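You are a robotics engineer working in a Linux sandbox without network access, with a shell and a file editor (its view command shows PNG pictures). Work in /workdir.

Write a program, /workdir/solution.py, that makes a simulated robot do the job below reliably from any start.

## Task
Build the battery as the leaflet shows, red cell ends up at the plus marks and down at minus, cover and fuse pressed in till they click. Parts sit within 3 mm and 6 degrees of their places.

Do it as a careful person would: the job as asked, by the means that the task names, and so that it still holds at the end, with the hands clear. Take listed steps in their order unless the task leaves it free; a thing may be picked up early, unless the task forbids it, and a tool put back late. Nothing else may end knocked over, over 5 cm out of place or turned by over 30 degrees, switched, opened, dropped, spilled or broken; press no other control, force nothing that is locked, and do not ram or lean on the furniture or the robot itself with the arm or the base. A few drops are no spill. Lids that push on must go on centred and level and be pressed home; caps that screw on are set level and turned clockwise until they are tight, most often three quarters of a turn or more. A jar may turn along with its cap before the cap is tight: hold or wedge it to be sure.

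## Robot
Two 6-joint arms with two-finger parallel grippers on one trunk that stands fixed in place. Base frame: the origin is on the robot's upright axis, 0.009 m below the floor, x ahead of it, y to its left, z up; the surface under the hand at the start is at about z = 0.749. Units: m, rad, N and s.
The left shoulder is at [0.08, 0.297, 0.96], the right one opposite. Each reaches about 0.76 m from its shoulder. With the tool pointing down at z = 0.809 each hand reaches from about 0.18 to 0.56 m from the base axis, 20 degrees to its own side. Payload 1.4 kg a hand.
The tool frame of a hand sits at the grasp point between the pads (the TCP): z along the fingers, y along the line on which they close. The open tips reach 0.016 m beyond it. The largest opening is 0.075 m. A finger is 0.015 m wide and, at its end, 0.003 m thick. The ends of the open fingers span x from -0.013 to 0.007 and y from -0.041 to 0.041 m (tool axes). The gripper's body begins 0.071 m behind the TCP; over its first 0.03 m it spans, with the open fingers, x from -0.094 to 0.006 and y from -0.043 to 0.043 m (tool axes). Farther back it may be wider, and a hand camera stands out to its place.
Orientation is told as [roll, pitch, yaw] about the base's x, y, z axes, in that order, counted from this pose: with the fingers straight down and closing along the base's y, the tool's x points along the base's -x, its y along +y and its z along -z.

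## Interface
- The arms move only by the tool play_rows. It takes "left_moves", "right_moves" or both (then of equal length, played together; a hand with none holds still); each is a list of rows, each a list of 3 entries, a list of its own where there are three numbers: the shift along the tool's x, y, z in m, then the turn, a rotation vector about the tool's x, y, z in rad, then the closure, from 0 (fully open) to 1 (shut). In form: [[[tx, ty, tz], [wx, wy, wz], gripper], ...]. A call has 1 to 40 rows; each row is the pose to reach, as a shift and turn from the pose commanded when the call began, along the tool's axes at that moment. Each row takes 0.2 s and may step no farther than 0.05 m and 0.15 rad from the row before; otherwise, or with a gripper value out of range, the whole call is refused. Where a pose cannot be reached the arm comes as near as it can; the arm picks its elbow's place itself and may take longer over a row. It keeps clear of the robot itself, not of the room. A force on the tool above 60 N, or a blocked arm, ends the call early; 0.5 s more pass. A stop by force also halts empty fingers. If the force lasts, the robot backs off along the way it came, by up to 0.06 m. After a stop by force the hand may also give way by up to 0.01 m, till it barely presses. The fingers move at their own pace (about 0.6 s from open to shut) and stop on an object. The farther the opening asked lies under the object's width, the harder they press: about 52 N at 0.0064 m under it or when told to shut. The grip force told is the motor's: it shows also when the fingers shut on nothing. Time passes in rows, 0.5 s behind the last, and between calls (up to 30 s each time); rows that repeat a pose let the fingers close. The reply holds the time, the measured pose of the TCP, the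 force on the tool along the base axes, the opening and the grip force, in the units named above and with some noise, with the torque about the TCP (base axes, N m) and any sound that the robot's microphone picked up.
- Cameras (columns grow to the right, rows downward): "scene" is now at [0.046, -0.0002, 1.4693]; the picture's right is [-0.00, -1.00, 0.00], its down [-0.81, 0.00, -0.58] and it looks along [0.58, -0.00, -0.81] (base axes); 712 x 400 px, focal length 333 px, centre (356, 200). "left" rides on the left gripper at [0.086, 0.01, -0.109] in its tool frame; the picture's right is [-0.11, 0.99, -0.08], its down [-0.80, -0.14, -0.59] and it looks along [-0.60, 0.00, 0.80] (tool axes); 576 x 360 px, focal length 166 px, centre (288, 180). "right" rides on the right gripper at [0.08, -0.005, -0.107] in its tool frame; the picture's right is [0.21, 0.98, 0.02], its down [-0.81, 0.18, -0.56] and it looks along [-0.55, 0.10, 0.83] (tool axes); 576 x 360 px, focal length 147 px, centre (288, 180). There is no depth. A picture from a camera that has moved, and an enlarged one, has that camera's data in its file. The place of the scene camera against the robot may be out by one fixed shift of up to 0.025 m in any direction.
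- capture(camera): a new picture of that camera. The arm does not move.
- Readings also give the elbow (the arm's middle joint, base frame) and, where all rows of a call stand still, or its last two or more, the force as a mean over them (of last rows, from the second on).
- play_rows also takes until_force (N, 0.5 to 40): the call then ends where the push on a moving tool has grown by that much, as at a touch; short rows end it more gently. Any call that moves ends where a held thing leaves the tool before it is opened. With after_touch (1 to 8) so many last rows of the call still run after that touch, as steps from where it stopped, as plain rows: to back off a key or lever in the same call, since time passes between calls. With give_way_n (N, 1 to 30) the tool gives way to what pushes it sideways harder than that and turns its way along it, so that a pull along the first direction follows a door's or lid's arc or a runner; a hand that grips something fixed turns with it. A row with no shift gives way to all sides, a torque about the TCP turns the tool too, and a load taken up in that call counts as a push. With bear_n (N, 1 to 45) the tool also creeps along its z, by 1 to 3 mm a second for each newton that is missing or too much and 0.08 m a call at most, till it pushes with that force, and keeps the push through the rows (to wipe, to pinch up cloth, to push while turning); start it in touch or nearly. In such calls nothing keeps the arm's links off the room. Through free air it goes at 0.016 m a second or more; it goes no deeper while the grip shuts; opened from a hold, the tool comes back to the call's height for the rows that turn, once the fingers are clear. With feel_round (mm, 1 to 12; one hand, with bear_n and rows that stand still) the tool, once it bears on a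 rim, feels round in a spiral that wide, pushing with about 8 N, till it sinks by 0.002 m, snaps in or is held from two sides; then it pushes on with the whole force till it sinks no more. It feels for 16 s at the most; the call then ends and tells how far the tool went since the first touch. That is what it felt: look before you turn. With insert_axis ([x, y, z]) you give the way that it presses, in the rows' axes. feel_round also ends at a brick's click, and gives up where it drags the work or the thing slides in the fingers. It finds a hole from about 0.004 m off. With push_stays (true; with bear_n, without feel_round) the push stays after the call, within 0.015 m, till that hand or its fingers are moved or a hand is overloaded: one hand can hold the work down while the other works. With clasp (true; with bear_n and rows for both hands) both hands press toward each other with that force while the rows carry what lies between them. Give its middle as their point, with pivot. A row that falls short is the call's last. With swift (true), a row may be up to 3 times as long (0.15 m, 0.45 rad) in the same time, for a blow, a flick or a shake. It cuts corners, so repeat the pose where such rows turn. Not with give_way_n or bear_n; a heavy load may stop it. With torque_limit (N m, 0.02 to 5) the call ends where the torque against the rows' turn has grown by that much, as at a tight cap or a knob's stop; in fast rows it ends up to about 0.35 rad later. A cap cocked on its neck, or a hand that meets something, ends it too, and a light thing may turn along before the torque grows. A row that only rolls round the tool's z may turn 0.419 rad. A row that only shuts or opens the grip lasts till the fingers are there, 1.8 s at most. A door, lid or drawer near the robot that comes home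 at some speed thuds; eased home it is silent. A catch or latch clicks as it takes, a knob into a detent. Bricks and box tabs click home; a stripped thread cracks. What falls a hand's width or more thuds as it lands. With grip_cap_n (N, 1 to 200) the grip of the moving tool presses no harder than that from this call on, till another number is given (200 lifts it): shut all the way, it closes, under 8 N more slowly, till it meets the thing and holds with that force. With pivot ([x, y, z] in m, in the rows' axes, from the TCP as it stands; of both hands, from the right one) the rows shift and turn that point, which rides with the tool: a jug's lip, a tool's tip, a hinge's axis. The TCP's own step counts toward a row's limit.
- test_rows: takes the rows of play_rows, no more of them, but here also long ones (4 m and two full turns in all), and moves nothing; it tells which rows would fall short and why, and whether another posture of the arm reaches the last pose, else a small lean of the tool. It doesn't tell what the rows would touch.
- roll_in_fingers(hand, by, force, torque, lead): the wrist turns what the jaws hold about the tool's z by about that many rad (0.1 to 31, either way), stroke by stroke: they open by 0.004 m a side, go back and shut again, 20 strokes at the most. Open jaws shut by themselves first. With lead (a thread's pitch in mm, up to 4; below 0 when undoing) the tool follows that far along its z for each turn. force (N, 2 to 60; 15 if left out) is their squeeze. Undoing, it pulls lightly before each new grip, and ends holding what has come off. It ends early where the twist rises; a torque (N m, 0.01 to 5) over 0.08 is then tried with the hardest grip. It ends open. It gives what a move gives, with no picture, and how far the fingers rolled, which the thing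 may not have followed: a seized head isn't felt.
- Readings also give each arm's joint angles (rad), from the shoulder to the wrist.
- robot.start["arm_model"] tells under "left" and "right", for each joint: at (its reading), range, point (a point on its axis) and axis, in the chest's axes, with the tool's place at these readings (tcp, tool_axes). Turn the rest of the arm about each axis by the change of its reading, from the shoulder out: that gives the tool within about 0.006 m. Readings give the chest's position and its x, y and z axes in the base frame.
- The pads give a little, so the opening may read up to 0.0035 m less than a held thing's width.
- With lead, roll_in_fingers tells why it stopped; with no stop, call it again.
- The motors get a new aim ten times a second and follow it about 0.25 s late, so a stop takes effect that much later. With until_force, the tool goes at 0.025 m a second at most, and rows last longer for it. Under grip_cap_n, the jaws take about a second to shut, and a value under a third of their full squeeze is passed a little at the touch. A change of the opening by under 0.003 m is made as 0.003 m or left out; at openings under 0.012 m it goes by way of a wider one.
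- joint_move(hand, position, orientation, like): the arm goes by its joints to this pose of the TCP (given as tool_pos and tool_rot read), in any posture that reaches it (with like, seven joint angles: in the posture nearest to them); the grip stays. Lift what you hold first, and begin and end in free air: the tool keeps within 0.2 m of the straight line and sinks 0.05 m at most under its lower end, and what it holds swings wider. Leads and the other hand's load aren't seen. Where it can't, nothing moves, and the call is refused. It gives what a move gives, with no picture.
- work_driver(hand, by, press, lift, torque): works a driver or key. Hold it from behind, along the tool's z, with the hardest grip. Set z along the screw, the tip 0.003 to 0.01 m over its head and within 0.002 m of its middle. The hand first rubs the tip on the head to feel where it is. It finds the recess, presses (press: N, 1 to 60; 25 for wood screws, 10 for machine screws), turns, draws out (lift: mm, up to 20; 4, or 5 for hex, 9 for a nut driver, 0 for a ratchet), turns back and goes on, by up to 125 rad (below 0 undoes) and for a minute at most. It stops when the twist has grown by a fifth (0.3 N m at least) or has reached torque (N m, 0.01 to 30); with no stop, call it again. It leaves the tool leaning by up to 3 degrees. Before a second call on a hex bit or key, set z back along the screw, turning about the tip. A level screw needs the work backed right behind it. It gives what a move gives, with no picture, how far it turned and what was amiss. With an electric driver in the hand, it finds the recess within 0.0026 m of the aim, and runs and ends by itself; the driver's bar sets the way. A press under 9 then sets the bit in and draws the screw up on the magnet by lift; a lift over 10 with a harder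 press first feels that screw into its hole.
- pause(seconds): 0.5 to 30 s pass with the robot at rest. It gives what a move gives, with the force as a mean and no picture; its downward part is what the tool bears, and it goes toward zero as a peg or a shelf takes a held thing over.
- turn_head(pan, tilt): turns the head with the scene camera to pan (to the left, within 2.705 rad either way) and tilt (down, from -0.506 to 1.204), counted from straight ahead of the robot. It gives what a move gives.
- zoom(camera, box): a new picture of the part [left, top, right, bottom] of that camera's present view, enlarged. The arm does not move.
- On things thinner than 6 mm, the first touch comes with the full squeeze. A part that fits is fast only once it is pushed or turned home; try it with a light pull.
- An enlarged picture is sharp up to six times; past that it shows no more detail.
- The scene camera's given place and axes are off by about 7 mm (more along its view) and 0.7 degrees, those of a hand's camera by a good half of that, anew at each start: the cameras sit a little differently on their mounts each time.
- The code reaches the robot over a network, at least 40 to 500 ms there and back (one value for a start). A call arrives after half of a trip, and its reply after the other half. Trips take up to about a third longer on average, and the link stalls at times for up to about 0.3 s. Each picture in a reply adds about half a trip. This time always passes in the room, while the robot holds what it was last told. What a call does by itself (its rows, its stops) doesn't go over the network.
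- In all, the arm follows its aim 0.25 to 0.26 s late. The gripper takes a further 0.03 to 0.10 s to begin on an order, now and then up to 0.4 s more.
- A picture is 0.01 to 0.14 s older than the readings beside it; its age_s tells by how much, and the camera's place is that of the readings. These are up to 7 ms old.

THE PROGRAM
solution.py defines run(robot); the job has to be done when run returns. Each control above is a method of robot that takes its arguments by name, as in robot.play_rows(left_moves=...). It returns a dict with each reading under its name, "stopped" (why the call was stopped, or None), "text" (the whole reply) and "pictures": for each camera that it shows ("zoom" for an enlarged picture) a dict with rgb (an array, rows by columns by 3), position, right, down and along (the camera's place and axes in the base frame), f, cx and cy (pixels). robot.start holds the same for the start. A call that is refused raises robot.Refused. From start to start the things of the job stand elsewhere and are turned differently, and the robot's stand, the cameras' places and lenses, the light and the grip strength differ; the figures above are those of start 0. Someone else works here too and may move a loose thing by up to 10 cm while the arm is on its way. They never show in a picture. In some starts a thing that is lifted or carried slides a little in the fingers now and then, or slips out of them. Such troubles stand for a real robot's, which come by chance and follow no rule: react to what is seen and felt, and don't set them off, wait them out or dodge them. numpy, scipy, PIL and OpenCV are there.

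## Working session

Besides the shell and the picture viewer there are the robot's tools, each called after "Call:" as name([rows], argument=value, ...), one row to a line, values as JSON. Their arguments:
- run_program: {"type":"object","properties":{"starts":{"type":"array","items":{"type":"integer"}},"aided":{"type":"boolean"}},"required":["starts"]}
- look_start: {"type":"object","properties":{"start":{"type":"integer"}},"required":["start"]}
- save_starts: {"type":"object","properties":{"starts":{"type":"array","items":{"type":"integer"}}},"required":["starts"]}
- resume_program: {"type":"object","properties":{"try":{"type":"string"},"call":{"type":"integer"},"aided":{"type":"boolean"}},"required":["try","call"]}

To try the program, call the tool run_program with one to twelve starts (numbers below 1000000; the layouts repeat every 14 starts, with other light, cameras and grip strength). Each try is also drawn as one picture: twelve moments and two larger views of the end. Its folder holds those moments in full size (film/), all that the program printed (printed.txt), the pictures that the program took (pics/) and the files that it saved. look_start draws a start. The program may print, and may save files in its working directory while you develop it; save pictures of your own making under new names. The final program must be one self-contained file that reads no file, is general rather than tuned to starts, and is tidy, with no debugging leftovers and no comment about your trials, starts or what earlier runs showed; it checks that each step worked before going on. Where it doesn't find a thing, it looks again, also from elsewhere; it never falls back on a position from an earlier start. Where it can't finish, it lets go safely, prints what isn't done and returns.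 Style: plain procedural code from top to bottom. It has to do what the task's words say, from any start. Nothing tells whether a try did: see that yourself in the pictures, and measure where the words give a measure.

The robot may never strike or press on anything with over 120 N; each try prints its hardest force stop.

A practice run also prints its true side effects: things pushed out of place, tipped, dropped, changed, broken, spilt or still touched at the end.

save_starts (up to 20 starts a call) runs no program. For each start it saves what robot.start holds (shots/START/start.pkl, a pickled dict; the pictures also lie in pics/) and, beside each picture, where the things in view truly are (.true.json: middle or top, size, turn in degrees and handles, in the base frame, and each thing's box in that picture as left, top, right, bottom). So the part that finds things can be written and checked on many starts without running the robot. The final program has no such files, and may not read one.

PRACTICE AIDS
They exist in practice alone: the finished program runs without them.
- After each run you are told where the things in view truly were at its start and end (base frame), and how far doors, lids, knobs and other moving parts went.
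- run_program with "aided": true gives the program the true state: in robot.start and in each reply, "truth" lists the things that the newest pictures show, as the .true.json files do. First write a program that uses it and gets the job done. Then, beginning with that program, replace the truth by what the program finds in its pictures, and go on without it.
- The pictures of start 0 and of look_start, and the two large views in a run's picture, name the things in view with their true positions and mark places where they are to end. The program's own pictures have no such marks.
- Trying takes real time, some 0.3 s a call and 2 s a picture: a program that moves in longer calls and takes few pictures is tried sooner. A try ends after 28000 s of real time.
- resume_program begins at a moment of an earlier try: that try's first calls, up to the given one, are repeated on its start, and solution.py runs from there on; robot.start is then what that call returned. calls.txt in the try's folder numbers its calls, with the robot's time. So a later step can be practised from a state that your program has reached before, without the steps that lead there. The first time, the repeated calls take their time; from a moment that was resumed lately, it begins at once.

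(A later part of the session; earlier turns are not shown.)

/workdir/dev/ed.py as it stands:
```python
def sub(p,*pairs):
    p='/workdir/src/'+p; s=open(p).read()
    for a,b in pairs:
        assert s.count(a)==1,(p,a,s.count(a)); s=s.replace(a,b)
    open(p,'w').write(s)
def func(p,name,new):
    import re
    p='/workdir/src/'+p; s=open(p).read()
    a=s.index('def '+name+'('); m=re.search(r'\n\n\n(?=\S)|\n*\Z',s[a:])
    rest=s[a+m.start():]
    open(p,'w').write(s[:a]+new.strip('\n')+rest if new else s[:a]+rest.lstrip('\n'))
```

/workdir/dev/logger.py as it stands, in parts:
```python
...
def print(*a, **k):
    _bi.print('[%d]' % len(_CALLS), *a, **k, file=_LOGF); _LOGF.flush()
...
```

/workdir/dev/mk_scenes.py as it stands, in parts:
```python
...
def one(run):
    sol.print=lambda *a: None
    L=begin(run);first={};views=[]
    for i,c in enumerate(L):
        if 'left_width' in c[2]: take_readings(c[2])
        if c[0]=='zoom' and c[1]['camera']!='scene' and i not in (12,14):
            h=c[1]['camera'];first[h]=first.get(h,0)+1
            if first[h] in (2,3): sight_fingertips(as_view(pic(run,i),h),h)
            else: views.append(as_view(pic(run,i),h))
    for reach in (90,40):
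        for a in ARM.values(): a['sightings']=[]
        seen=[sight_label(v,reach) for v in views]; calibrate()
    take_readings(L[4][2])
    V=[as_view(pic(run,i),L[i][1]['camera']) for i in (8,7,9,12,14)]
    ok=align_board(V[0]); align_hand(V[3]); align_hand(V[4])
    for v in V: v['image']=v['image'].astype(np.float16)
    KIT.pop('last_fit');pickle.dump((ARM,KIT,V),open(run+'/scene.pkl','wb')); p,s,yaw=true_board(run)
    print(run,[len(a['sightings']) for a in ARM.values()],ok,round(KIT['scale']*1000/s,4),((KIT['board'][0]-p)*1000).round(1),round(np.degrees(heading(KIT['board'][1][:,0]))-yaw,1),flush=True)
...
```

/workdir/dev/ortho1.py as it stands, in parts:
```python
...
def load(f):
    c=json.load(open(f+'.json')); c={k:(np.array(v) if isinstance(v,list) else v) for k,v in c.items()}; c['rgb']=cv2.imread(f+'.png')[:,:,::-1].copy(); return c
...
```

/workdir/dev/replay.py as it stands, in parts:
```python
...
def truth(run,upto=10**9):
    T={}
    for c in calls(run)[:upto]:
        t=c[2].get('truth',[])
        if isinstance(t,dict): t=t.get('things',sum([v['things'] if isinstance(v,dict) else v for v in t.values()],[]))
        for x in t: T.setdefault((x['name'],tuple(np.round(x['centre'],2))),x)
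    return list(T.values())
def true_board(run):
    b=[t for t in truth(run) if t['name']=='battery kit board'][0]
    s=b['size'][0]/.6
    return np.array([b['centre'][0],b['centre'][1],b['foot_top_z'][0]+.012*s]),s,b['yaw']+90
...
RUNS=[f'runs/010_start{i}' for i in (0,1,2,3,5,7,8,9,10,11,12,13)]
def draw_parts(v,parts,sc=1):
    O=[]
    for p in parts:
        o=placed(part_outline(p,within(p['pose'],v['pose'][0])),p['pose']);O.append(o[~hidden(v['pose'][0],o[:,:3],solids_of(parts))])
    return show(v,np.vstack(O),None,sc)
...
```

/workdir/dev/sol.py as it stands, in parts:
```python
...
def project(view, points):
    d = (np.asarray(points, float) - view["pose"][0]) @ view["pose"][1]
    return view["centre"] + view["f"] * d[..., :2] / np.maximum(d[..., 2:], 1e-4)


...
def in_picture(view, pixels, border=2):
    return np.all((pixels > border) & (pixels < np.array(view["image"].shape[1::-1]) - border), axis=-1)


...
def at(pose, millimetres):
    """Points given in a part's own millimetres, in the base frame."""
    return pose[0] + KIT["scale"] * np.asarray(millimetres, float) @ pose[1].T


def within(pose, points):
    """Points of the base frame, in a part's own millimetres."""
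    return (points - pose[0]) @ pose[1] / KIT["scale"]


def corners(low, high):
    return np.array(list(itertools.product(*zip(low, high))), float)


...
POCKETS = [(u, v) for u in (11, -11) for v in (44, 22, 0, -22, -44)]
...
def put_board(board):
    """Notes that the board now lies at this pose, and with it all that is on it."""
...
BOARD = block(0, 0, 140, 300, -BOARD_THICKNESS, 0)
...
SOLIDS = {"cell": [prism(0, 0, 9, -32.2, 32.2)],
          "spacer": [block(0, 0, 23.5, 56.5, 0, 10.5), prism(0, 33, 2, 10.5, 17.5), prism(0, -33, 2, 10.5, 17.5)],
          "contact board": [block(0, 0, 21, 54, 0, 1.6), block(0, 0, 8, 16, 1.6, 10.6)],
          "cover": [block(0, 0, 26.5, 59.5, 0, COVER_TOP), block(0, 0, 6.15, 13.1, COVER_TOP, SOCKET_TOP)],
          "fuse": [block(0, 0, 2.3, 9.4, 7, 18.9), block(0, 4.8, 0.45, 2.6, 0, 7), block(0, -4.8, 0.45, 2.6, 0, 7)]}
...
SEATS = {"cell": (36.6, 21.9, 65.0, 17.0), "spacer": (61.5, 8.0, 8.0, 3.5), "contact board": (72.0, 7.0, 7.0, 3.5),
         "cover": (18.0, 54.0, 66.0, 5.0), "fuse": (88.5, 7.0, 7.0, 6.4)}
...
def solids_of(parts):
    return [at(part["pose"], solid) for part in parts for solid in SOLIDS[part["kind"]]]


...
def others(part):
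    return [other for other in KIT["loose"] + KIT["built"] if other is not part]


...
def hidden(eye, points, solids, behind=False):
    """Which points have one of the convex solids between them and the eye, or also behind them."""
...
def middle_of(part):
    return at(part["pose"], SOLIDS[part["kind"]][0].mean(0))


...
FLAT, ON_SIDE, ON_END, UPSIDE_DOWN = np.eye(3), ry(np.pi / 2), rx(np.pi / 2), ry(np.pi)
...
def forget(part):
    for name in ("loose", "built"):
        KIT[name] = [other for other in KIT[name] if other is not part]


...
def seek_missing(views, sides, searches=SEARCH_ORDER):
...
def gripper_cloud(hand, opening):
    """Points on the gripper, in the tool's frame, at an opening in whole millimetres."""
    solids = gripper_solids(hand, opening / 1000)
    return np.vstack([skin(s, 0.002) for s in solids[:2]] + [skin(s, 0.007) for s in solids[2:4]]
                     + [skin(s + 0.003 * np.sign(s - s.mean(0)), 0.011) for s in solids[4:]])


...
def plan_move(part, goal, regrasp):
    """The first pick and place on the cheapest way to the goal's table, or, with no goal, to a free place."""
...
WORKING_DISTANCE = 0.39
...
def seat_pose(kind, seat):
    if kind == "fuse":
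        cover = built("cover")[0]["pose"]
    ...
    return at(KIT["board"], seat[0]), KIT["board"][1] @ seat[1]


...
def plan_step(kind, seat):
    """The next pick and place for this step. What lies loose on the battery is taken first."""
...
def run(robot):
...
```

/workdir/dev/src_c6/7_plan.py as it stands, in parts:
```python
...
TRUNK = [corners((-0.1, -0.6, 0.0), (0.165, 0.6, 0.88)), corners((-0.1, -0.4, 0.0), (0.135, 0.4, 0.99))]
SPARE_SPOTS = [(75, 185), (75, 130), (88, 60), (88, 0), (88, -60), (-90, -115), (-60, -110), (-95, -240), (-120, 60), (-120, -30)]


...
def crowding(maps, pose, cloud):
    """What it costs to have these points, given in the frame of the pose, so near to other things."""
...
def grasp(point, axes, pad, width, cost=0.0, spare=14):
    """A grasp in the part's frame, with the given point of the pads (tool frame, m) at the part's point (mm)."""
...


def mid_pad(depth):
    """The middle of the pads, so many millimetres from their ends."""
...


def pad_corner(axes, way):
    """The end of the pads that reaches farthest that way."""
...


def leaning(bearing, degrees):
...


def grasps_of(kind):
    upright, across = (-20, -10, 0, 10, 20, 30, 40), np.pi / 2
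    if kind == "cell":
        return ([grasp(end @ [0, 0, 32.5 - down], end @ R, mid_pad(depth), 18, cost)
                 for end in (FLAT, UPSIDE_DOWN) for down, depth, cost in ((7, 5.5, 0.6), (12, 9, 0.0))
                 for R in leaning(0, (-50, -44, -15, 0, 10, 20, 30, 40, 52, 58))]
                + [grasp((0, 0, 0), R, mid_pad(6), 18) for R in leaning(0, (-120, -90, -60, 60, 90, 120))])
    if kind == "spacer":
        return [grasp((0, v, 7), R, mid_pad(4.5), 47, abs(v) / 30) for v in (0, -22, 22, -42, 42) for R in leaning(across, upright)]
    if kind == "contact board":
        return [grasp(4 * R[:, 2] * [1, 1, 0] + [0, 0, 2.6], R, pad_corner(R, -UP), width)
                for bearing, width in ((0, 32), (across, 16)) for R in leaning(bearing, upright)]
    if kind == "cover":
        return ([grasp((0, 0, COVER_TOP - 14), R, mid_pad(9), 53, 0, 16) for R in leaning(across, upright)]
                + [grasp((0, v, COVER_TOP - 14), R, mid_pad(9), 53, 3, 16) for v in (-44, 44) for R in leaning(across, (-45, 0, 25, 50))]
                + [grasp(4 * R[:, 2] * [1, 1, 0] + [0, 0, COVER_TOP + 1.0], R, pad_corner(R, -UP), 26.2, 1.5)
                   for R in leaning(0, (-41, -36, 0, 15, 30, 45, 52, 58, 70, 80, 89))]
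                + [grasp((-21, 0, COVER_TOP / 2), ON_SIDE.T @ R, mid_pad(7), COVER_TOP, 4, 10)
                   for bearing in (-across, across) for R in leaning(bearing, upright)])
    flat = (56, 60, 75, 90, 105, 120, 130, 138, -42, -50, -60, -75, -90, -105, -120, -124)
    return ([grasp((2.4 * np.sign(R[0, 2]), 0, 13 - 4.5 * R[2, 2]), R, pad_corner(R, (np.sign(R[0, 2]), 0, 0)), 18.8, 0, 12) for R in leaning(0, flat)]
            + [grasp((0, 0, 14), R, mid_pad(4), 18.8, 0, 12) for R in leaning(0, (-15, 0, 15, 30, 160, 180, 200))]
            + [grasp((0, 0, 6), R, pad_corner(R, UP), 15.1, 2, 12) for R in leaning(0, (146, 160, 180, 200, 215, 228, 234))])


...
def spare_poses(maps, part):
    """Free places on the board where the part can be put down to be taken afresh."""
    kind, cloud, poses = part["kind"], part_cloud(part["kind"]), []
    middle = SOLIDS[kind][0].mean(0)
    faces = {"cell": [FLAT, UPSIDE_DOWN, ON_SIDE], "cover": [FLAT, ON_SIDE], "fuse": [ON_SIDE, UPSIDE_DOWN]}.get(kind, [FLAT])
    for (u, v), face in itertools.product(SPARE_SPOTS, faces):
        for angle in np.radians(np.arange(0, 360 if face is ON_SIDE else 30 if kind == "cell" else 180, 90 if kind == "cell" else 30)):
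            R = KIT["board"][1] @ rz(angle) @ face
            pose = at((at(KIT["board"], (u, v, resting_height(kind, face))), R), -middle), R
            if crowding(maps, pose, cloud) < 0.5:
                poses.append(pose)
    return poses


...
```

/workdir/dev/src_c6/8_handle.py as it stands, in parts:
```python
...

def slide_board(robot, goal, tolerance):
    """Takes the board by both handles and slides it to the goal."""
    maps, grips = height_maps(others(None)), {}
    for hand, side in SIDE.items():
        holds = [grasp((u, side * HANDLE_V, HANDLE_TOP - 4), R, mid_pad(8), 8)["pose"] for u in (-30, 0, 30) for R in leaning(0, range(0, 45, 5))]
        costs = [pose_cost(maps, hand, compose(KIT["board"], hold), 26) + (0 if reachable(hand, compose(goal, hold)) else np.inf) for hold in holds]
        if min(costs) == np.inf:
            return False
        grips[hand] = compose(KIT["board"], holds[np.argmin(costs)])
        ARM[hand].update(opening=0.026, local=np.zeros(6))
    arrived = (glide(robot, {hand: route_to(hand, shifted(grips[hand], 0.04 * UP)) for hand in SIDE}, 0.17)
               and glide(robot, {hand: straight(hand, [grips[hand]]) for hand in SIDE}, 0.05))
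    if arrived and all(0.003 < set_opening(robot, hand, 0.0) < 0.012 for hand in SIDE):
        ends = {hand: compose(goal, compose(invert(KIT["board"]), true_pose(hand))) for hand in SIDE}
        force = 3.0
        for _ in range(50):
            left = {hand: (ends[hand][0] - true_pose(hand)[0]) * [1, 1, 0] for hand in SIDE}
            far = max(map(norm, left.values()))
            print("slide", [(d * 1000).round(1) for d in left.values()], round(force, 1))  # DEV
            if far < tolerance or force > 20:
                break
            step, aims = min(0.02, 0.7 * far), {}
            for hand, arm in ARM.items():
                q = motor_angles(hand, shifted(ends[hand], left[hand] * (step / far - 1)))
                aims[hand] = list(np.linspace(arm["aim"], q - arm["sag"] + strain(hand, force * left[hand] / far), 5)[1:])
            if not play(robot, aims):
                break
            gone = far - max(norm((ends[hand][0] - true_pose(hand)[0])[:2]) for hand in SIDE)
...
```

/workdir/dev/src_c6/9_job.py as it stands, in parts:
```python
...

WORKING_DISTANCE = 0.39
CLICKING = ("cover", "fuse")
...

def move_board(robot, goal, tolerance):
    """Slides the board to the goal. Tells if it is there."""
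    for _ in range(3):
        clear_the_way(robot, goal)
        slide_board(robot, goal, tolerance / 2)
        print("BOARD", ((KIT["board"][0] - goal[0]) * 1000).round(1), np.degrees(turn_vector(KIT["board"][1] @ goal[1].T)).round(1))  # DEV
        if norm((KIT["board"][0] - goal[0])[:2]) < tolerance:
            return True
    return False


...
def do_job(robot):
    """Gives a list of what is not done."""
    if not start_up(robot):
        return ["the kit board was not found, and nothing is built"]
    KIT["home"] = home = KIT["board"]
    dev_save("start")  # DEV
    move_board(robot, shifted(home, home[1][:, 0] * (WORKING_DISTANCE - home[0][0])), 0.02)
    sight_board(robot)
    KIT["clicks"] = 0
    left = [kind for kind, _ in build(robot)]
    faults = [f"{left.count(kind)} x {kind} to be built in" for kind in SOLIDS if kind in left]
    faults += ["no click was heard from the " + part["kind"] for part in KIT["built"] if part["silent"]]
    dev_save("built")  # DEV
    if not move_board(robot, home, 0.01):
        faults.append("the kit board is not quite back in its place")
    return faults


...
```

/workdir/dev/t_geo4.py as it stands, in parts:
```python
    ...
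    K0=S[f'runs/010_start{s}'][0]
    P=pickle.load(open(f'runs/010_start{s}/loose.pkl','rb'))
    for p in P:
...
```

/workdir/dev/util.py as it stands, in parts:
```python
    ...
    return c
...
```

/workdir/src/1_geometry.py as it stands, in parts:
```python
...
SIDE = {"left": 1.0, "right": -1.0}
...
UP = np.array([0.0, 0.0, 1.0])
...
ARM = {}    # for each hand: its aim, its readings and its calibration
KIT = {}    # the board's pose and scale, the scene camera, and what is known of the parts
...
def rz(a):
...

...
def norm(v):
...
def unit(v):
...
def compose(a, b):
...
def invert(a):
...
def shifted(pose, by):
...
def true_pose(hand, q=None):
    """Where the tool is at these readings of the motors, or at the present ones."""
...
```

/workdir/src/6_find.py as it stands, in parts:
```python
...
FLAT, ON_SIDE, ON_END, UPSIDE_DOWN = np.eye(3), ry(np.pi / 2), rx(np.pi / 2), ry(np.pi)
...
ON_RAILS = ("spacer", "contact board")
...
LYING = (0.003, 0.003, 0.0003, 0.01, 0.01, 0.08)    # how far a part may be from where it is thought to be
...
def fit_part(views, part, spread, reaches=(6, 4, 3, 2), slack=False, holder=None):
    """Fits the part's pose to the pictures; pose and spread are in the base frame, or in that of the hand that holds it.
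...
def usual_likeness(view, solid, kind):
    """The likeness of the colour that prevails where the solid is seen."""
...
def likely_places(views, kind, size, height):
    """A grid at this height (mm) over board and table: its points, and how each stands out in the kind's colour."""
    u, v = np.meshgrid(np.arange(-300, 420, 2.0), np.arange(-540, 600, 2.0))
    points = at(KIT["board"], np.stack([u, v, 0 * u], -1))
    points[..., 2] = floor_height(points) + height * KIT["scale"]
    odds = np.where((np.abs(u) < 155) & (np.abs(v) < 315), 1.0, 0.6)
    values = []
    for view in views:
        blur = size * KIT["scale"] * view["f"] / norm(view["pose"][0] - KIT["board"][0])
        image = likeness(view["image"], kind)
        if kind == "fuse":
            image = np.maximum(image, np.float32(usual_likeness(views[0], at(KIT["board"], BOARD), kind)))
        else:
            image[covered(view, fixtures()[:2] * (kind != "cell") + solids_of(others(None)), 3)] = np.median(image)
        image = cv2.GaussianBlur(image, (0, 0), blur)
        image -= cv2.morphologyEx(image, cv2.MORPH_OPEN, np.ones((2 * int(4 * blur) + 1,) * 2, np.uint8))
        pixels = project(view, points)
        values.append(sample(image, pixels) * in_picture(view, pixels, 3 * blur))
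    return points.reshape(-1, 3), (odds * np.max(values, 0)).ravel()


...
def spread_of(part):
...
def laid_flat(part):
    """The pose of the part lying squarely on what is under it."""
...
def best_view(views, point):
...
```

```bash
cd /workdir && cat > dev/t_find.py <<'E'
from replay import *
import time
from multiprocessing import Pool
N={'cell':'battery cell','spacer':'cell spacer','contact board':'contact board','cover':'battery cover','fuse':'blade fuse'}
def one(run):
    sol.print=lambda *a: None
    A,K,V=pickle.load(open(run+'/scene.pkl','rb'));ARM.update(A);KIT.update(K)
    for v in V: v['image']=v['image'].astype(np.float32)
    t=time.time();seek_missing(V[:3],V[3:]);t=time.time()-t
    out=[];E=[]
    p,s,yaw=true_board(run);T=truth(run)
    for part in KIT['loose']:
        pts=np.vstack(SOLIDS[part['kind']]);c=within(KIT['board'],at(part['pose'],(pts.min(0)+pts.max(0))/2))
        e=min([norm(((np.array(x['centre'])-p)@rz(np.radians(yaw))/s*1000-c)[:2]) for x in T if x['name']==N[part['kind']]])
        sh=100*part['met']//(part['met']+part['missed'])
        if part['kind']=='cell': E.append((e,sh,round(part['pose'][1][2,2]),part['excess']))
        else: out.append(f"{part['kind'][:3]}{'' if abs(part['pose'][1][2,2])>.9 else 'L'}{e:.0f}({sh},{part['excess']:.2f})")
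    E=np.array(E)
    print(run[-7:],f'{t:.0f}s',len(E),'sum',E[:,2].sum(),'maxerr',E[:,0].max().round(1),'minshare',E[:,1].min(),E[:,3].min().round(2),*out,flush=True)
    pickle.dump(KIT['loose'],open(run+'/loose.pkl','wb'))
with Pool(2) as p: p.map(one,[r for r in RUNS if not sys.argv[1:] or r.split('start')[1] in sys.argv[1:]],1)
E
python3 dev/t_find.py
cat > dev/t_plan.py <<'E'
from replay import *
import time
from multiprocessing import Pool
def desc(m):
    if m is None: return 'NONE'
    a=compose(m['from'],m['grasp']['pose']);b=compose(m['to'],m['grasp']['pose'])
    L=lambda t:int(round(np.degrees(np.arccos(-t[1][2,2]))*(1 if t[1][2,0]<=0 else -1)))
    if m['part']['kind']=='cell' and m['last'] and m['cost']<5: return '.'
    to='' if m['last'] else '*%d,%d'%tuple(within(KIT['board'],middle_of(dict(m['part'],pose=m['to'])))[:2].round())
    return f"{m['part']['kind'][:3]}:{m['hand'][0]}w{m['grasp']['width']*1000:.0f},{L(a)}>{L(b)},d{m['drop']*1000:.0f},c{m['cost']:.1f}{to}".replace(',d0','')
def one(run):
    A,K,V=pickle.load(open(run+'/scene.pkl','rb'));ARM.update(A);KIT.update(K,loose=pickle.load(open(run+'/loose.pkl','rb')),built=[]);KIT['home']=KIT['board']
    gripper_cloud.cache_clear()
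    out=[];t=time.time()
    for p in KIT['loose']:
        u,v,z=within(KIT['board'],middle_of(p))
        if u<-140 and abs(v)<315:
            m=plan_move(p,None,True);out.append('STRAY '+desc(m))
            if m: p['pose']=m['to']
    put_board(shifted(KIT['board'],-KIT['board'][1][:,0]*(KIT['board'][0][0]-float(os.environ.get('X',WORKING_DISTANCE)))))
    steps=[('cell',(*POCKETS[i],36.6),FLAT if i%2 else UPSIDE_DOWN) for i in (1,3,0,2,4,5,7,9,6,8)]+[(k,(0,0,SEATS[k][0]),FLAT) for k in list(SEATS)[1:]]
    for kind,p,R in steps:
        for _ in range(4):
            m=plan_step(kind,(p,R));out.append(desc(m))
            if m is None: m={'part':[x for x in KIT['loose'] if x['kind']==kind][0],'last':True,'to':seat_pose(kind,(p,R))}
            m['part']['pose']=m['to']
            if m['last']: break
        forget(m['part']);KIT['built'].append(m['part'])
    print(run[-7:],KIT['board'][0][1].round(3),f'{time.time()-t:.0f}s',*out,flush=True)
with Pool(2) as p: p.map(one,[r for r in RUNS if not sys.argv[1:] or r.split('start')[1] in sys.argv[1:]],1)
E
X=0.4 python3 dev/t_plan.py
```

```text
_start0 6s 10 sum 0.0 maxerr 0.8 minshare 78.0 -0.15 spa1(100,0.37) con4(98,0.26) cov1(94,0.77) fusL1(98,0.20)
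_start1 6s 10 sum 0.0 maxerr 2.3 minshare 75.0 0.25 spa1(100,0.42) con2(98,0.21) covL1(98,0.60) fusL0(93,0.21)
_start2 6s 10 sum 0.0 maxerr 2.7 minshare 85.0 0.18 spa0(100,0.32) con2(96,0.22) cov2(96,0.90) fusL0(100,0.19)
_start5 6s 10 sum 0.0 maxerr 1.0 minshare 74.0 0.3 spa0(100,0.33) con2(98,0.16) cov1(99,0.86) fusL1(97,0.17)
_start7 6s 10 sum 0.0 maxerr 1.5 minshare 89.0 0.0 spa2(100,0.33) con1(96,0.17) covL0(93,0.56) fusL1(96,0.21)
_start3 17s 10 sum 0.0 maxerr 1.0 minshare 71.0 0.19 spa1(100,0.41) con3(92,0.17) covL1(84,0.40) fusL1(95,0.21)
_start8 6s 10 sum 0.0 maxerr 2.5 minshare 78.0 0.22 spa0(99,0.30) con2(98,0.20) covL1(96,0.82) fusL1(95,0.23)
_start9 6s 10 sum 0.0 maxerr 3.1 minshare 82.0 0.17 spa1(98,0.22) con3(96,0.18) covL1(97,0.35) fusL2(94,0.19)
start11 6s 10 sum 0.0 maxerr 1.1 minshare 88.0 0.28 spa1(100,0.38) con5(95,0.20) covL1(94,0.67) fusL1(93,0.27)
start10 6s 10 sum 0.0 maxerr 1.7 minshare 80.0 0.0 spa1(99,0.28) con2(95,0.14) cov1(99,1.23) fusL1(91,0.12)
start12 12s 10 sum 0.0 maxerr 0.9 minshare 80.0 0.32 spa1(98,0.23) con4(97,0.14) cov1(88,1.05) fusL605(80,0.12)
start13 21s 10 sum -1.0 maxerr 1.1 minshare 87.0 0.35 spa0(98,0.38) con3(97,0.21) covL1(79,0.56) fusL2(90,0.27)
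_start0 -0.025 16s . . . . . . . . . . spa:rw49,0>0,c3.1 con:rw17,0>0,c3.2 cov:lw55,10>10,c3.2 fus:rw19,-34>56,d3,c5.6
_start1 -0.068 21s . . . . . . . . . . spa:rw45,0>0,c3.3 con:rw15,6>0,c2.9 cov:lw66,-1>0,c12.9*-120,-30 cov:rw25,-32>58,c6.0 fus:rw18,0>0,c8.4*-95,-240 fus:rw18,-34>56,d3,c5.7
_start2 -0.029 20s . . . . . . . . . . spa:rw49,0>0,c3.1 con:rw17,-1>0,c3.0 cov:lw55,10>10,c3.4 fus:rw20,-15>-15,c8.6*-90,-115 fus:rw20,-30>60,d3,c5.8
_start3 -0.087 21s . . . . . . . . . . spa:rw47,6>0,c2.6 con:rw16,0>0,c3.0 cov:lw69,10>10,c13.8*-120,-30 cov:rw26,-38>52,c6.3 fus:rw19,-15>-15,c8.1*-95,-240 fus:rw19,-30>60,d3,c5.5
_start5 -0.084 16s . . . . . . . . . . spa:rw49,0>0,c3.3 con:rw17,0>0,c2.8 cov:lw55,20>20,c3.2 fus:rw19,-30>60,d3,c5.8
_start7 -0.107 21s . . . . . . . . . . spa:rw49,-5>0,c2.7 con:rw17,6>0,c3.1 cov:rw27,49>-41,c8.7*-120,-30 cov:rw55,0>0,c2.8 fus:rw19,15>15,c10.4*-90,-115 fus:rw19,-34>56,d3,c5.4
_start8 -0.046 20s . . . . . . . . . . spa:rw48,-1>0,c3.1 con:rw17,0>0,c2.9 cov:lw72,10>10,c13.4*-120,-30 cov:rw27,-38>52,c6.2 fus:rw19,-15>-15,c8.5*-90,-115 fus:rw19,-34>56,d3,c5.6
_start9 -0.08 17s . . . . . . . . . . spa:rw48,0>0,c3.0 con:rw17,-1>0,c2.7 cov:lw72,21>20,c14.2*-120,-30 cov:rw27,-38>52,c6.2 fus:rw19,-34>56,d3,c5.4
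start10 -0.104 16s . . . . . . . . . . spa:rw48,-5>0,c3.0 con:rw16,0>0,c3.1 cov:lw55,30>30,c3.6 fus:rw19,-34>56,d3,c5.3
start11 -0.111 20s . . . . . . . . . . spa:rw49,1>0,c3.2 con:rw17,0>0,c3.0 cov:rw27,49>-41,c8.8*-90,-115 cov:rw55,0>0,c2.8 fus:rw19,0>0,c9.1*-95,-240 fus:rw19,-34>56,d3,c5.8
start12 -0.149 19s . . . . . . . . . . spa:rw48,0>0,c3.1 con:rw16,-1>0,c3.0 cov:rw54,20>20,c3.6 NONE
start13 -0.044 28s STRAY cel:lw18,30>30,c3.3*-120,-30 . . . . . . . cel:lw18,0>0,c7.4*-120,-30 . . . spa:rw47,5>0,c2.7 con:rw16,0>0,c2.8 cov:rw26,49>-41,c8.8*-90,-115 cov:rw53,10>10,c2.7 NONE
```

```bash
cd /workdir && cat > dev/t9.py <<'E'
from replay import *
ims=[]
for n in (12,13):
    run=f'runs/010_start{n}'
    A,K,V=pickle.load(open(run+'/scene.pkl','rb'));ARM.update(A);KIT.update(K,loose=pickle.load(open(run+'/loose.pkl','rb')))
    for v in V: v['image']=v['image'].astype(np.float32)
    f=KIT['loose'][-1];print(f['kind'],within(KIT['board'],middle_of(f)),f['pose'][1][:,2],f['met'],f['missed'],[within(KIT['board'],np.array(t['centre'])) for t in truth(run) if 'fuse' in t['name']])
    ims.append(np.hstack([draw_parts(v,[f]) for v in V[1:3]]))
cv2.imwrite('a.png',np.vstack(ims))
E
python3 dev/t9.py
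```

```text
fuse [ -5.9511 488.816   -2.6432] [-0.596  -0.803  -0.0008] 50 12 [array([-134.8803,  -99.5006,    2.5803])]
fuse [-107.9262 -215.5563    2.3066] [-0.9408 -0.339   0.0017] 90 10 [array([-104.5933, -210.932 ,    2.3922])]
```

View /workdir/a.png

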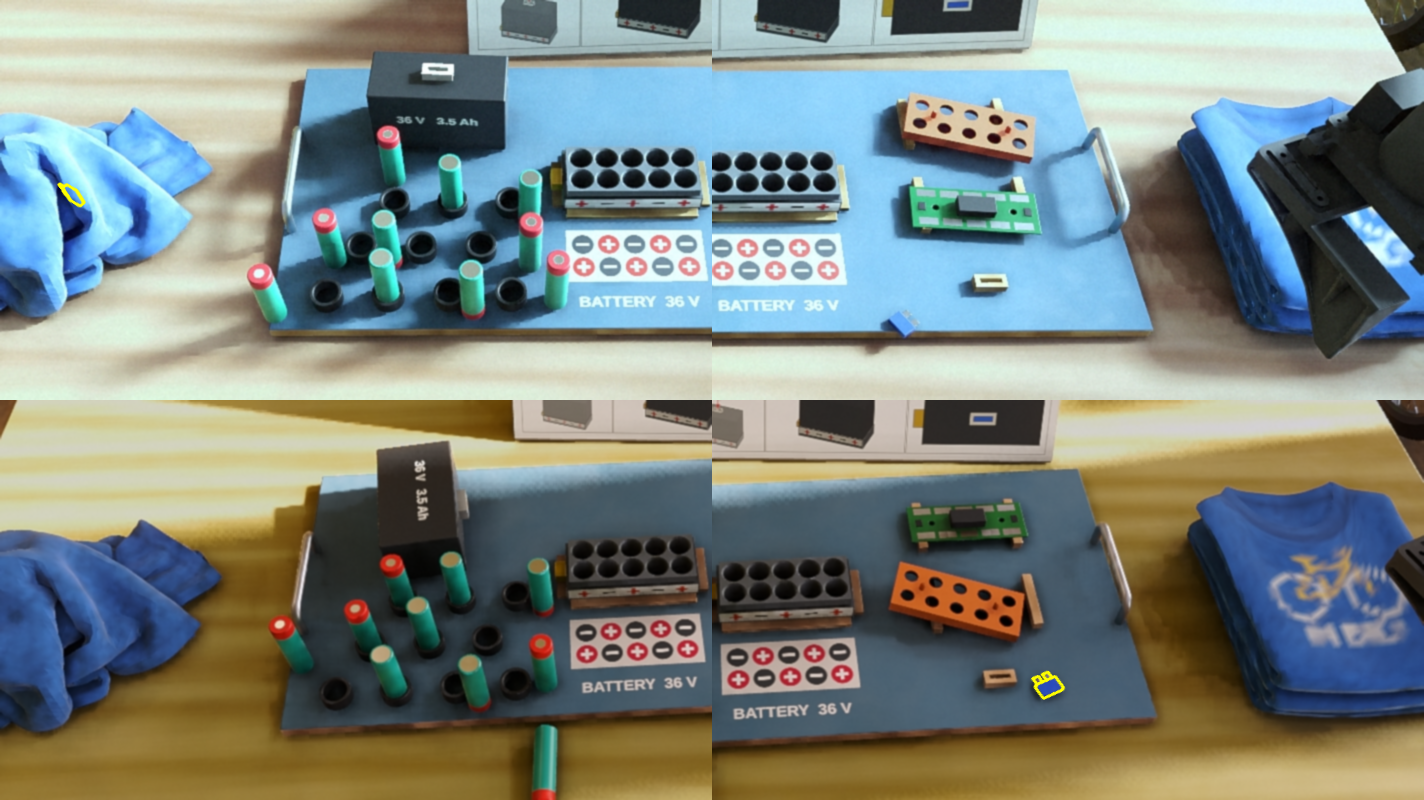

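```bash
cd /workdir && cat > dev/x.py <<'E'
from ed import *
sub('6_find.py',("""            image = np.maximum(image, np.float32(usual_likeness(views[0], at(KIT["board"], BOARD), kind)))
""","""            image = np.maximum(image - float(usual_likeness(views[0], at(KIT["board"], BOARD), kind)), 0)
"""),
("""        image -= cv2.morphologyEx(image, cv2.MORPH_OPEN, np.ones((2 * int(4 * blur) + 1,) * 2, np.uint8))
""","""        window = np.ones((2 * int(4 * blur) + 1,) * 2, np.uint8)
        background = cv2.morphologyEx(image, cv2.MORPH_OPEN, window)
        image -= 3 * cv2.dilate(background, window) if kind == "fuse" else background
"""))
func('6_find.py','checked','''
def has_its_colour(views, part):
    """Tells if the fuse is bluer than the board and all around it, or the cover darker than the board."""
    kind, middle = part["kind"], middle_of(part)
    view, around = best_view(views, middle), middle + corners((-0.025, -0.025, 0), (0.025, 0.025, 0))
    own, board = usual_likeness(view, solids_of([part])[0], kind), usual_likeness(views[0], at(KIT["board"], BOARD), kind)
    part["excess"] = own - board  # DEV
    return own > max(board, usual_likeness(view, around, kind)) + 0.05 if kind == "fuse" else kind != "cover" or own > board + 0.15


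def checked(views, part, sides=()):
    """The part with its pose refined from above and also scored from the side, or None if it is not there."""
    spread = spread_of(part)
    if spread is LYING:
        part["pose"] = laid_flat(part)
    pose, _, met, missed = fit_part([best_view(views, part["pose"][0])], part, spread, (5, 4, 3, 3))
    part["pose"] = pose
    if met < max(20, (4 if part["kind"] in ON_RAILS else 1.7) * missed) or not has_its_colour(views, part):
        return None
    if any(norm(middle_of(part) - middle_of(other)) < 0.012 for other in others(part) if other["kind"] == part["kind"]):
        return None
    sides = sorted((view for view in sides if in_picture(view, project(view, middle_of(part)))), key=lambda view: norm(view["pose"][0] - pose[0]))
    more = fit_part(sides[:1], part, spread, (9, 4, 3, 3))[2:] if sides and part["kind"] != "cell" else (0, 0)
    part.update(met=met + more[0], missed=missed + more[1])
    return part
''')
sub('7_plan.py',("""            + [grasp((0, 0, 14), R, mid_pad(4)""","""            + [grasp((2.4, 0, 9.45), ON_SIDE.T @ R, pad_corner(R, -UP), 18.9, 3, 12)
               for bearing in (-across, across) for R in leaning(bearing, (-10, 0, 10))]
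            + [grasp((0, 0, 14), R, mid_pad(4)"""),
("""(-90, -115), (-60, -110), (-95, -240), (-120, 60), (-120, -30)]""","""(-90, -115), (-60, -110), (-95, -240),
               (-100, -92), (-103, -30), (-120, 60)]"""))
E
cd dev && python3 x.py && cd .. && ./build.sh && python3 dev/t_find.py | cut -d' ' -f1,2,11- && X=0.4 python3 dev/t_plan.py 1 3 7 8 9 11 12 13 | sed 's/\. //g' && X=0.375 python3 dev/t_plan.py | sed 's/\. //g'
```

```text
_start0 6s spa1(100,0.37) con4(98,0.26) cov1(94,0.77) fusL1(98,0.20)
_start1 6s spa1(100,0.42) con2(98,0.21) covL1(98,0.59) fusL0(93,0.21)
_start2 6s spa0(100,0.32) con2(96,0.22) cov2(96,0.90) fusL0(100,0.19)
_start5 6s spa0(100,0.33) con2(98,0.16) cov1(99,0.86) fusL1(97,0.17)
_start3 17s spa1(100,0.41) con3(92,0.17) covL1(84,0.40) fusL1(95,0.21)
_start7 6s spa2(100,0.33) con1(96,0.17) covL0(93,0.56) fusL1(96,0.21)
_start9 5s spa1(98,0.22) con3(96,0.18) covL1(97,0.37) fusL2(94,0.19)
_start8 6s spa0(99,0.30) con2(98,0.20) covL1(96,0.82) fusL1(95,0.23)
start11 6s spa1(100,0.38) con5(95,0.20) covL1(94,0.67) fusL1(93,0.27)
start10 6s spa1(99,0.28) con2(95,0.14) cov1(99,1.23) fusL1(91,0.12)
start12 8s spa1(98,0.23) con4(97,0.14) cov1(88,1.05) fusL1(95,0.08)
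start13 21s spa0(98,0.38) con3(97,0.21) covL1(79,0.56) fusL2(90,0.27)
_start3 -0.087 21s spa:rw47,6>0,c2.6 con:rw16,0>0,c3.0 cov:lw69,0>0,c14.8*-103,-30 cov:rw26,-38>52,c7.0 fus:rw19,-15>-15,c8.1*-95,-240 fus:rw19,-30>60,d3,c5.5
_start1 -0.068 22s spa:rw45,0>0,c3.3 con:rw15,6>0,c2.9 cov:lw66,-1>0,c12.9*-103,-30 cov:rw25,-32>58,c6.0 fus:rw18,0>0,c8.4*-95,-240 fus:rw18,-34>56,d3,c5.7
_start7 -0.107 21s spa:rw49,-5>0,c2.7 con:rw17,6>0,c3.1 cov:lw27,-38>52,c9.1 fus:rw19,15>15,c10.4*-90,-115 fus:rw19,-34>56,d3,c5.4
_start8 -0.046 21s spa:rw48,-1>0,c3.1 con:rw17,0>0,c2.9 cov:lw72,10>10,c12.8*-100,-92 cov:rw27,-32>58,c6.0 fus:rw19,-15>-15,c8.5*-90,-115 fus:rw19,-34>56,d3,c5.6
_start9 -0.08 17s spa:rw48,0>0,c3.0 con:rw17,-1>0,c2.7 cov:lw72,21>20,c17.3*75,185 cov:lw27,49>-41,c10.2*75,185 cov:lw55,30>30,c3.5 fus:rw19,-34>56,d3,c5.4
start11 -0.111 21s spa:rw49,1>0,c3.2 con:rw17,0>0,c3.0 cov:rw27,49>-41,c8.8*-90,-115 cov:rw55,0>0,c2.8 fus:rw19,0>0,c9.1*-95,-240 fus:rw19,-34>56,d3,c5.8
start12 -0.149 20s spa:rw48,0>0,c3.1 con:rw16,-1>0,c3.0 cov:rw54,20>20,c3.6 fus:rw19,-15>-15,c8.8*-90,-115 fus:rw19,-34>56,d3,c5.8
start13 -0.044 35s STRAY cel:lw18,30>30,c3.3*-103,-30 NONE NONE spa:rw47,5>0,c2.7 con:rw16,0>0,c2.8 cov:rw26,49>-41,c8.8*-100,-92 cov:rw53,10>10,c2.7 fus:rw19,10>10,c12.1*88,-60 fus:rw19,-34>56,d3,c6.2
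_start0 -0.028 16s spa:rw49,0>0,c3.1 con:rw17,0>0,c3.1 cov:lw55,10>10,c3.1 fus:lw19,48>-42,c7.7
_start1 -0.07 22s spa:rw45,0>0,c3.3 con:rw15,6>0,c2.8 cov:lw25,-1>-1,c11.0*75,185 cov:lw25,-45>45,c6.4 fus:rw18,-15>-15,c8.5*-100,-92 fus:rw18,-34>56,d3,c5.5
_start2 -0.029 21s spa:rw49,0>0,c3.0 con:rw17,-1>0,c2.9 cov:lw55,10>10,c3.2 fus:rw20,-15>-15,c8.8*-120,60 fus:lw20,-30>60,d3,c5.9
_start3 -0.085 23s spa:rw47,6>0,c2.6 con:rw16,0>0,c2.9 cov:lw26,-1>-1,c12.9*75,185 cov:rw26,49>-41,c8.7*-100,-92 cov:rw53,0>0,c2.6 fus:rw19,-15>-15,c8.1*-95,-240 fus:rw19,-30>60,d3,c5.5
_start5 -0.085 22s spa:rw49,0>0,c3.2 con:rw17,0>0,c2.7 cov:lw55,20>20,c3.1 fus:rw19,0>0,c8.5*-90,-115 fus:rw19,-34>56,d3,c5.4
_start7 -0.108 22s spa:rw49,-5>0,c2.7 con:rw17,6>0,c3.0 cov:lw27,-38>52,c7.7 fus:rw20,0>0,c11.5*-95,-240 fus:rw19,-30>60,d3,c5.4
_start8 -0.045 23s spa:rw48,-1>0,c3.0 con:rw17,0>0,c2.8 cov:lw72,-1>0,c12.9*-100,-92 cov:rw27,-32>58,c6.0 fus:rw19,-15>-15,c8.7*-95,-240 fus:rw19,-34>56,d3,c5.6
_start9 -0.077 18s spa:rw48,0>0,c3.0 con:rw17,-1>0,c2.6 cov:rw72,29>30,c14.3*75,130 cov:rw27,-38>52,c6.8 fus:rw19,-34>56,d3,c5.5
start10 -0.104 16s spa:rw48,-5>0,c3.0 con:rw16,0>0,c3.0 cov:lw55,20>20,c3.2 fus:rw19,-34>56,d3,c5.4
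start11 -0.111 22s spa:rw49,1>0,c3.2 con:rw17,0>0,c2.9 cov:rw27,49>-41,c8.7*-90,-115 cov:rw55,0>0,c2.8 fus:rw20,-10>-10,c11.6*-90,-115 fus:rw19,-34>56,d3,c5.5
start12 -0.147 20s spa:rw48,0>0,c3.1 con:rw16,-1>0,c3.0 cov:rw54,20>20,c3.3 fus:rw19,-15>-15,c8.9*-90,-115 fus:rw19,-34>56,d3,c5.8
start13 -0.043 37s STRAY cel:lw18,30>30,c3.3*-103,-30 NONE NONE spa:rw47,5>0,c2.7 con:rw16,0>0,c2.7 cov:rw26,49>-41,c8.8*-100,-92 cov:rw53,0>0,c2.7 fus:rw19,10>10,c12.1*88,-60 fus:rw19,-34>56,d3,c6.1
```

```bash
cd /workdir && cat > dev/x.py <<'E'
from ed import *
sub('6_find.py',("kind)) + 0.05 if","kind)) + 0.04 if"))
sub('7_plan.py',("90 if kind == \"cell\" else 30","45 if kind == \"cell\" else 30"),
("            if crowding(maps, pose, cloud) < 0.5:\n","            if crowding(maps, pose, cloud) < 0.5:\n"),
("""    for (u, v), face in itertools.product(SPARE_SPOTS, faces):
""","""    unseen = hidden(KIT["camera"][0], at(KIT["board"], [(u - 20, v, 0) for u, v in SPARE_SPOTS]), solids_of(others(part)))
    for (u, v), face in itertools.product(np.array(SPARE_SPOTS)[~unseen], faces):
"""),("Free places on the board where","Free places on the board, in sight of the head, where"))
sub('8_handle.py',("def slide_board(robot, goal, tolerance):","def slide_board(robot, goal):"),("far < tolerance or","far < 0.005 or"),
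("""        ends = {hand: compose(goal, compose(invert(KIT["board"]), true_pose(hand))) for hand in SIDE}
""","""        past = shifted(goal, 0.006 * unit(goal[0] - KIT["board"][0]))
        ends = {hand: compose(past, compose(invert(KIT["board"]), true_pose(hand))) for hand in SIDE}
"""),("slides it to the goal.","slides it to the goal, aiming past that by as much as the wrists give."))
sub('9_job.py',("def move_board(robot, goal, tolerance):","def move_board(robot, goal):"),("goal, tolerance / 2)","goal)"),("[:2]) < tolerance:","[:2]) < 0.012:"),("home[0][0])), 0.02)","home[0][0])))"),("home, 0.01)","home)"),("WORKING_DISTANCE = 0.39","WORKING_DISTANCE = 0.38"))
E
cd dev && python3 x.py && cd .. && ./build.sh && X=0.385 python3 dev/t_plan.py 13 9 1 3 | sed 's/\. //g'
```

```text
_start1 -0.07 22s spa:rw45,0>0,c3.3 con:rw15,6>0,c2.8 cov:lw25,-1>-1,c11.4*75,185 cov:lw25,-45>45,c6.4 fus:rw18,-15>-15,c8.5*-100,-92 fus:rw18,-34>56,d3,c5.5
_start3 -0.086 22s spa:rw47,6>0,c2.6 con:rw16,0>0,c2.9 cov:lw26,-1>-1,c13.1*75,185 cov:rw26,49>-41,c8.8*-100,-92 cov:rw53,0>0,c2.7 fus:rw19,-15>-15,c8.1*-95,-240 fus:rw19,-30>60,d3,c5.5
_start9 -0.078 17s spa:rw48,0>0,c3.0 con:rw17,-1>0,c2.6 cov:lw72,11>10,c16.9*75,185 cov:lw27,49>-41,c9.9*75,185 cov:lw55,20>20,c3.2 fus:rw19,-34>56,d3,c5.4
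start13 -0.043 32s STRAY cel:lw18,30>30,c3.1*-103,-30 cel:lw18,0>0,c7.1*-103,-30 spa:rw47,5>0,c2.7 con:rw16,0>0,c2.7 cov:rw26,49>-41,c8.9*-100,-92 cov:rw53,10>10,c2.7 fus:rw19,-10>-10,c12.2*-95,-240 fus:rw19,-34>56,d3,c5.6
```

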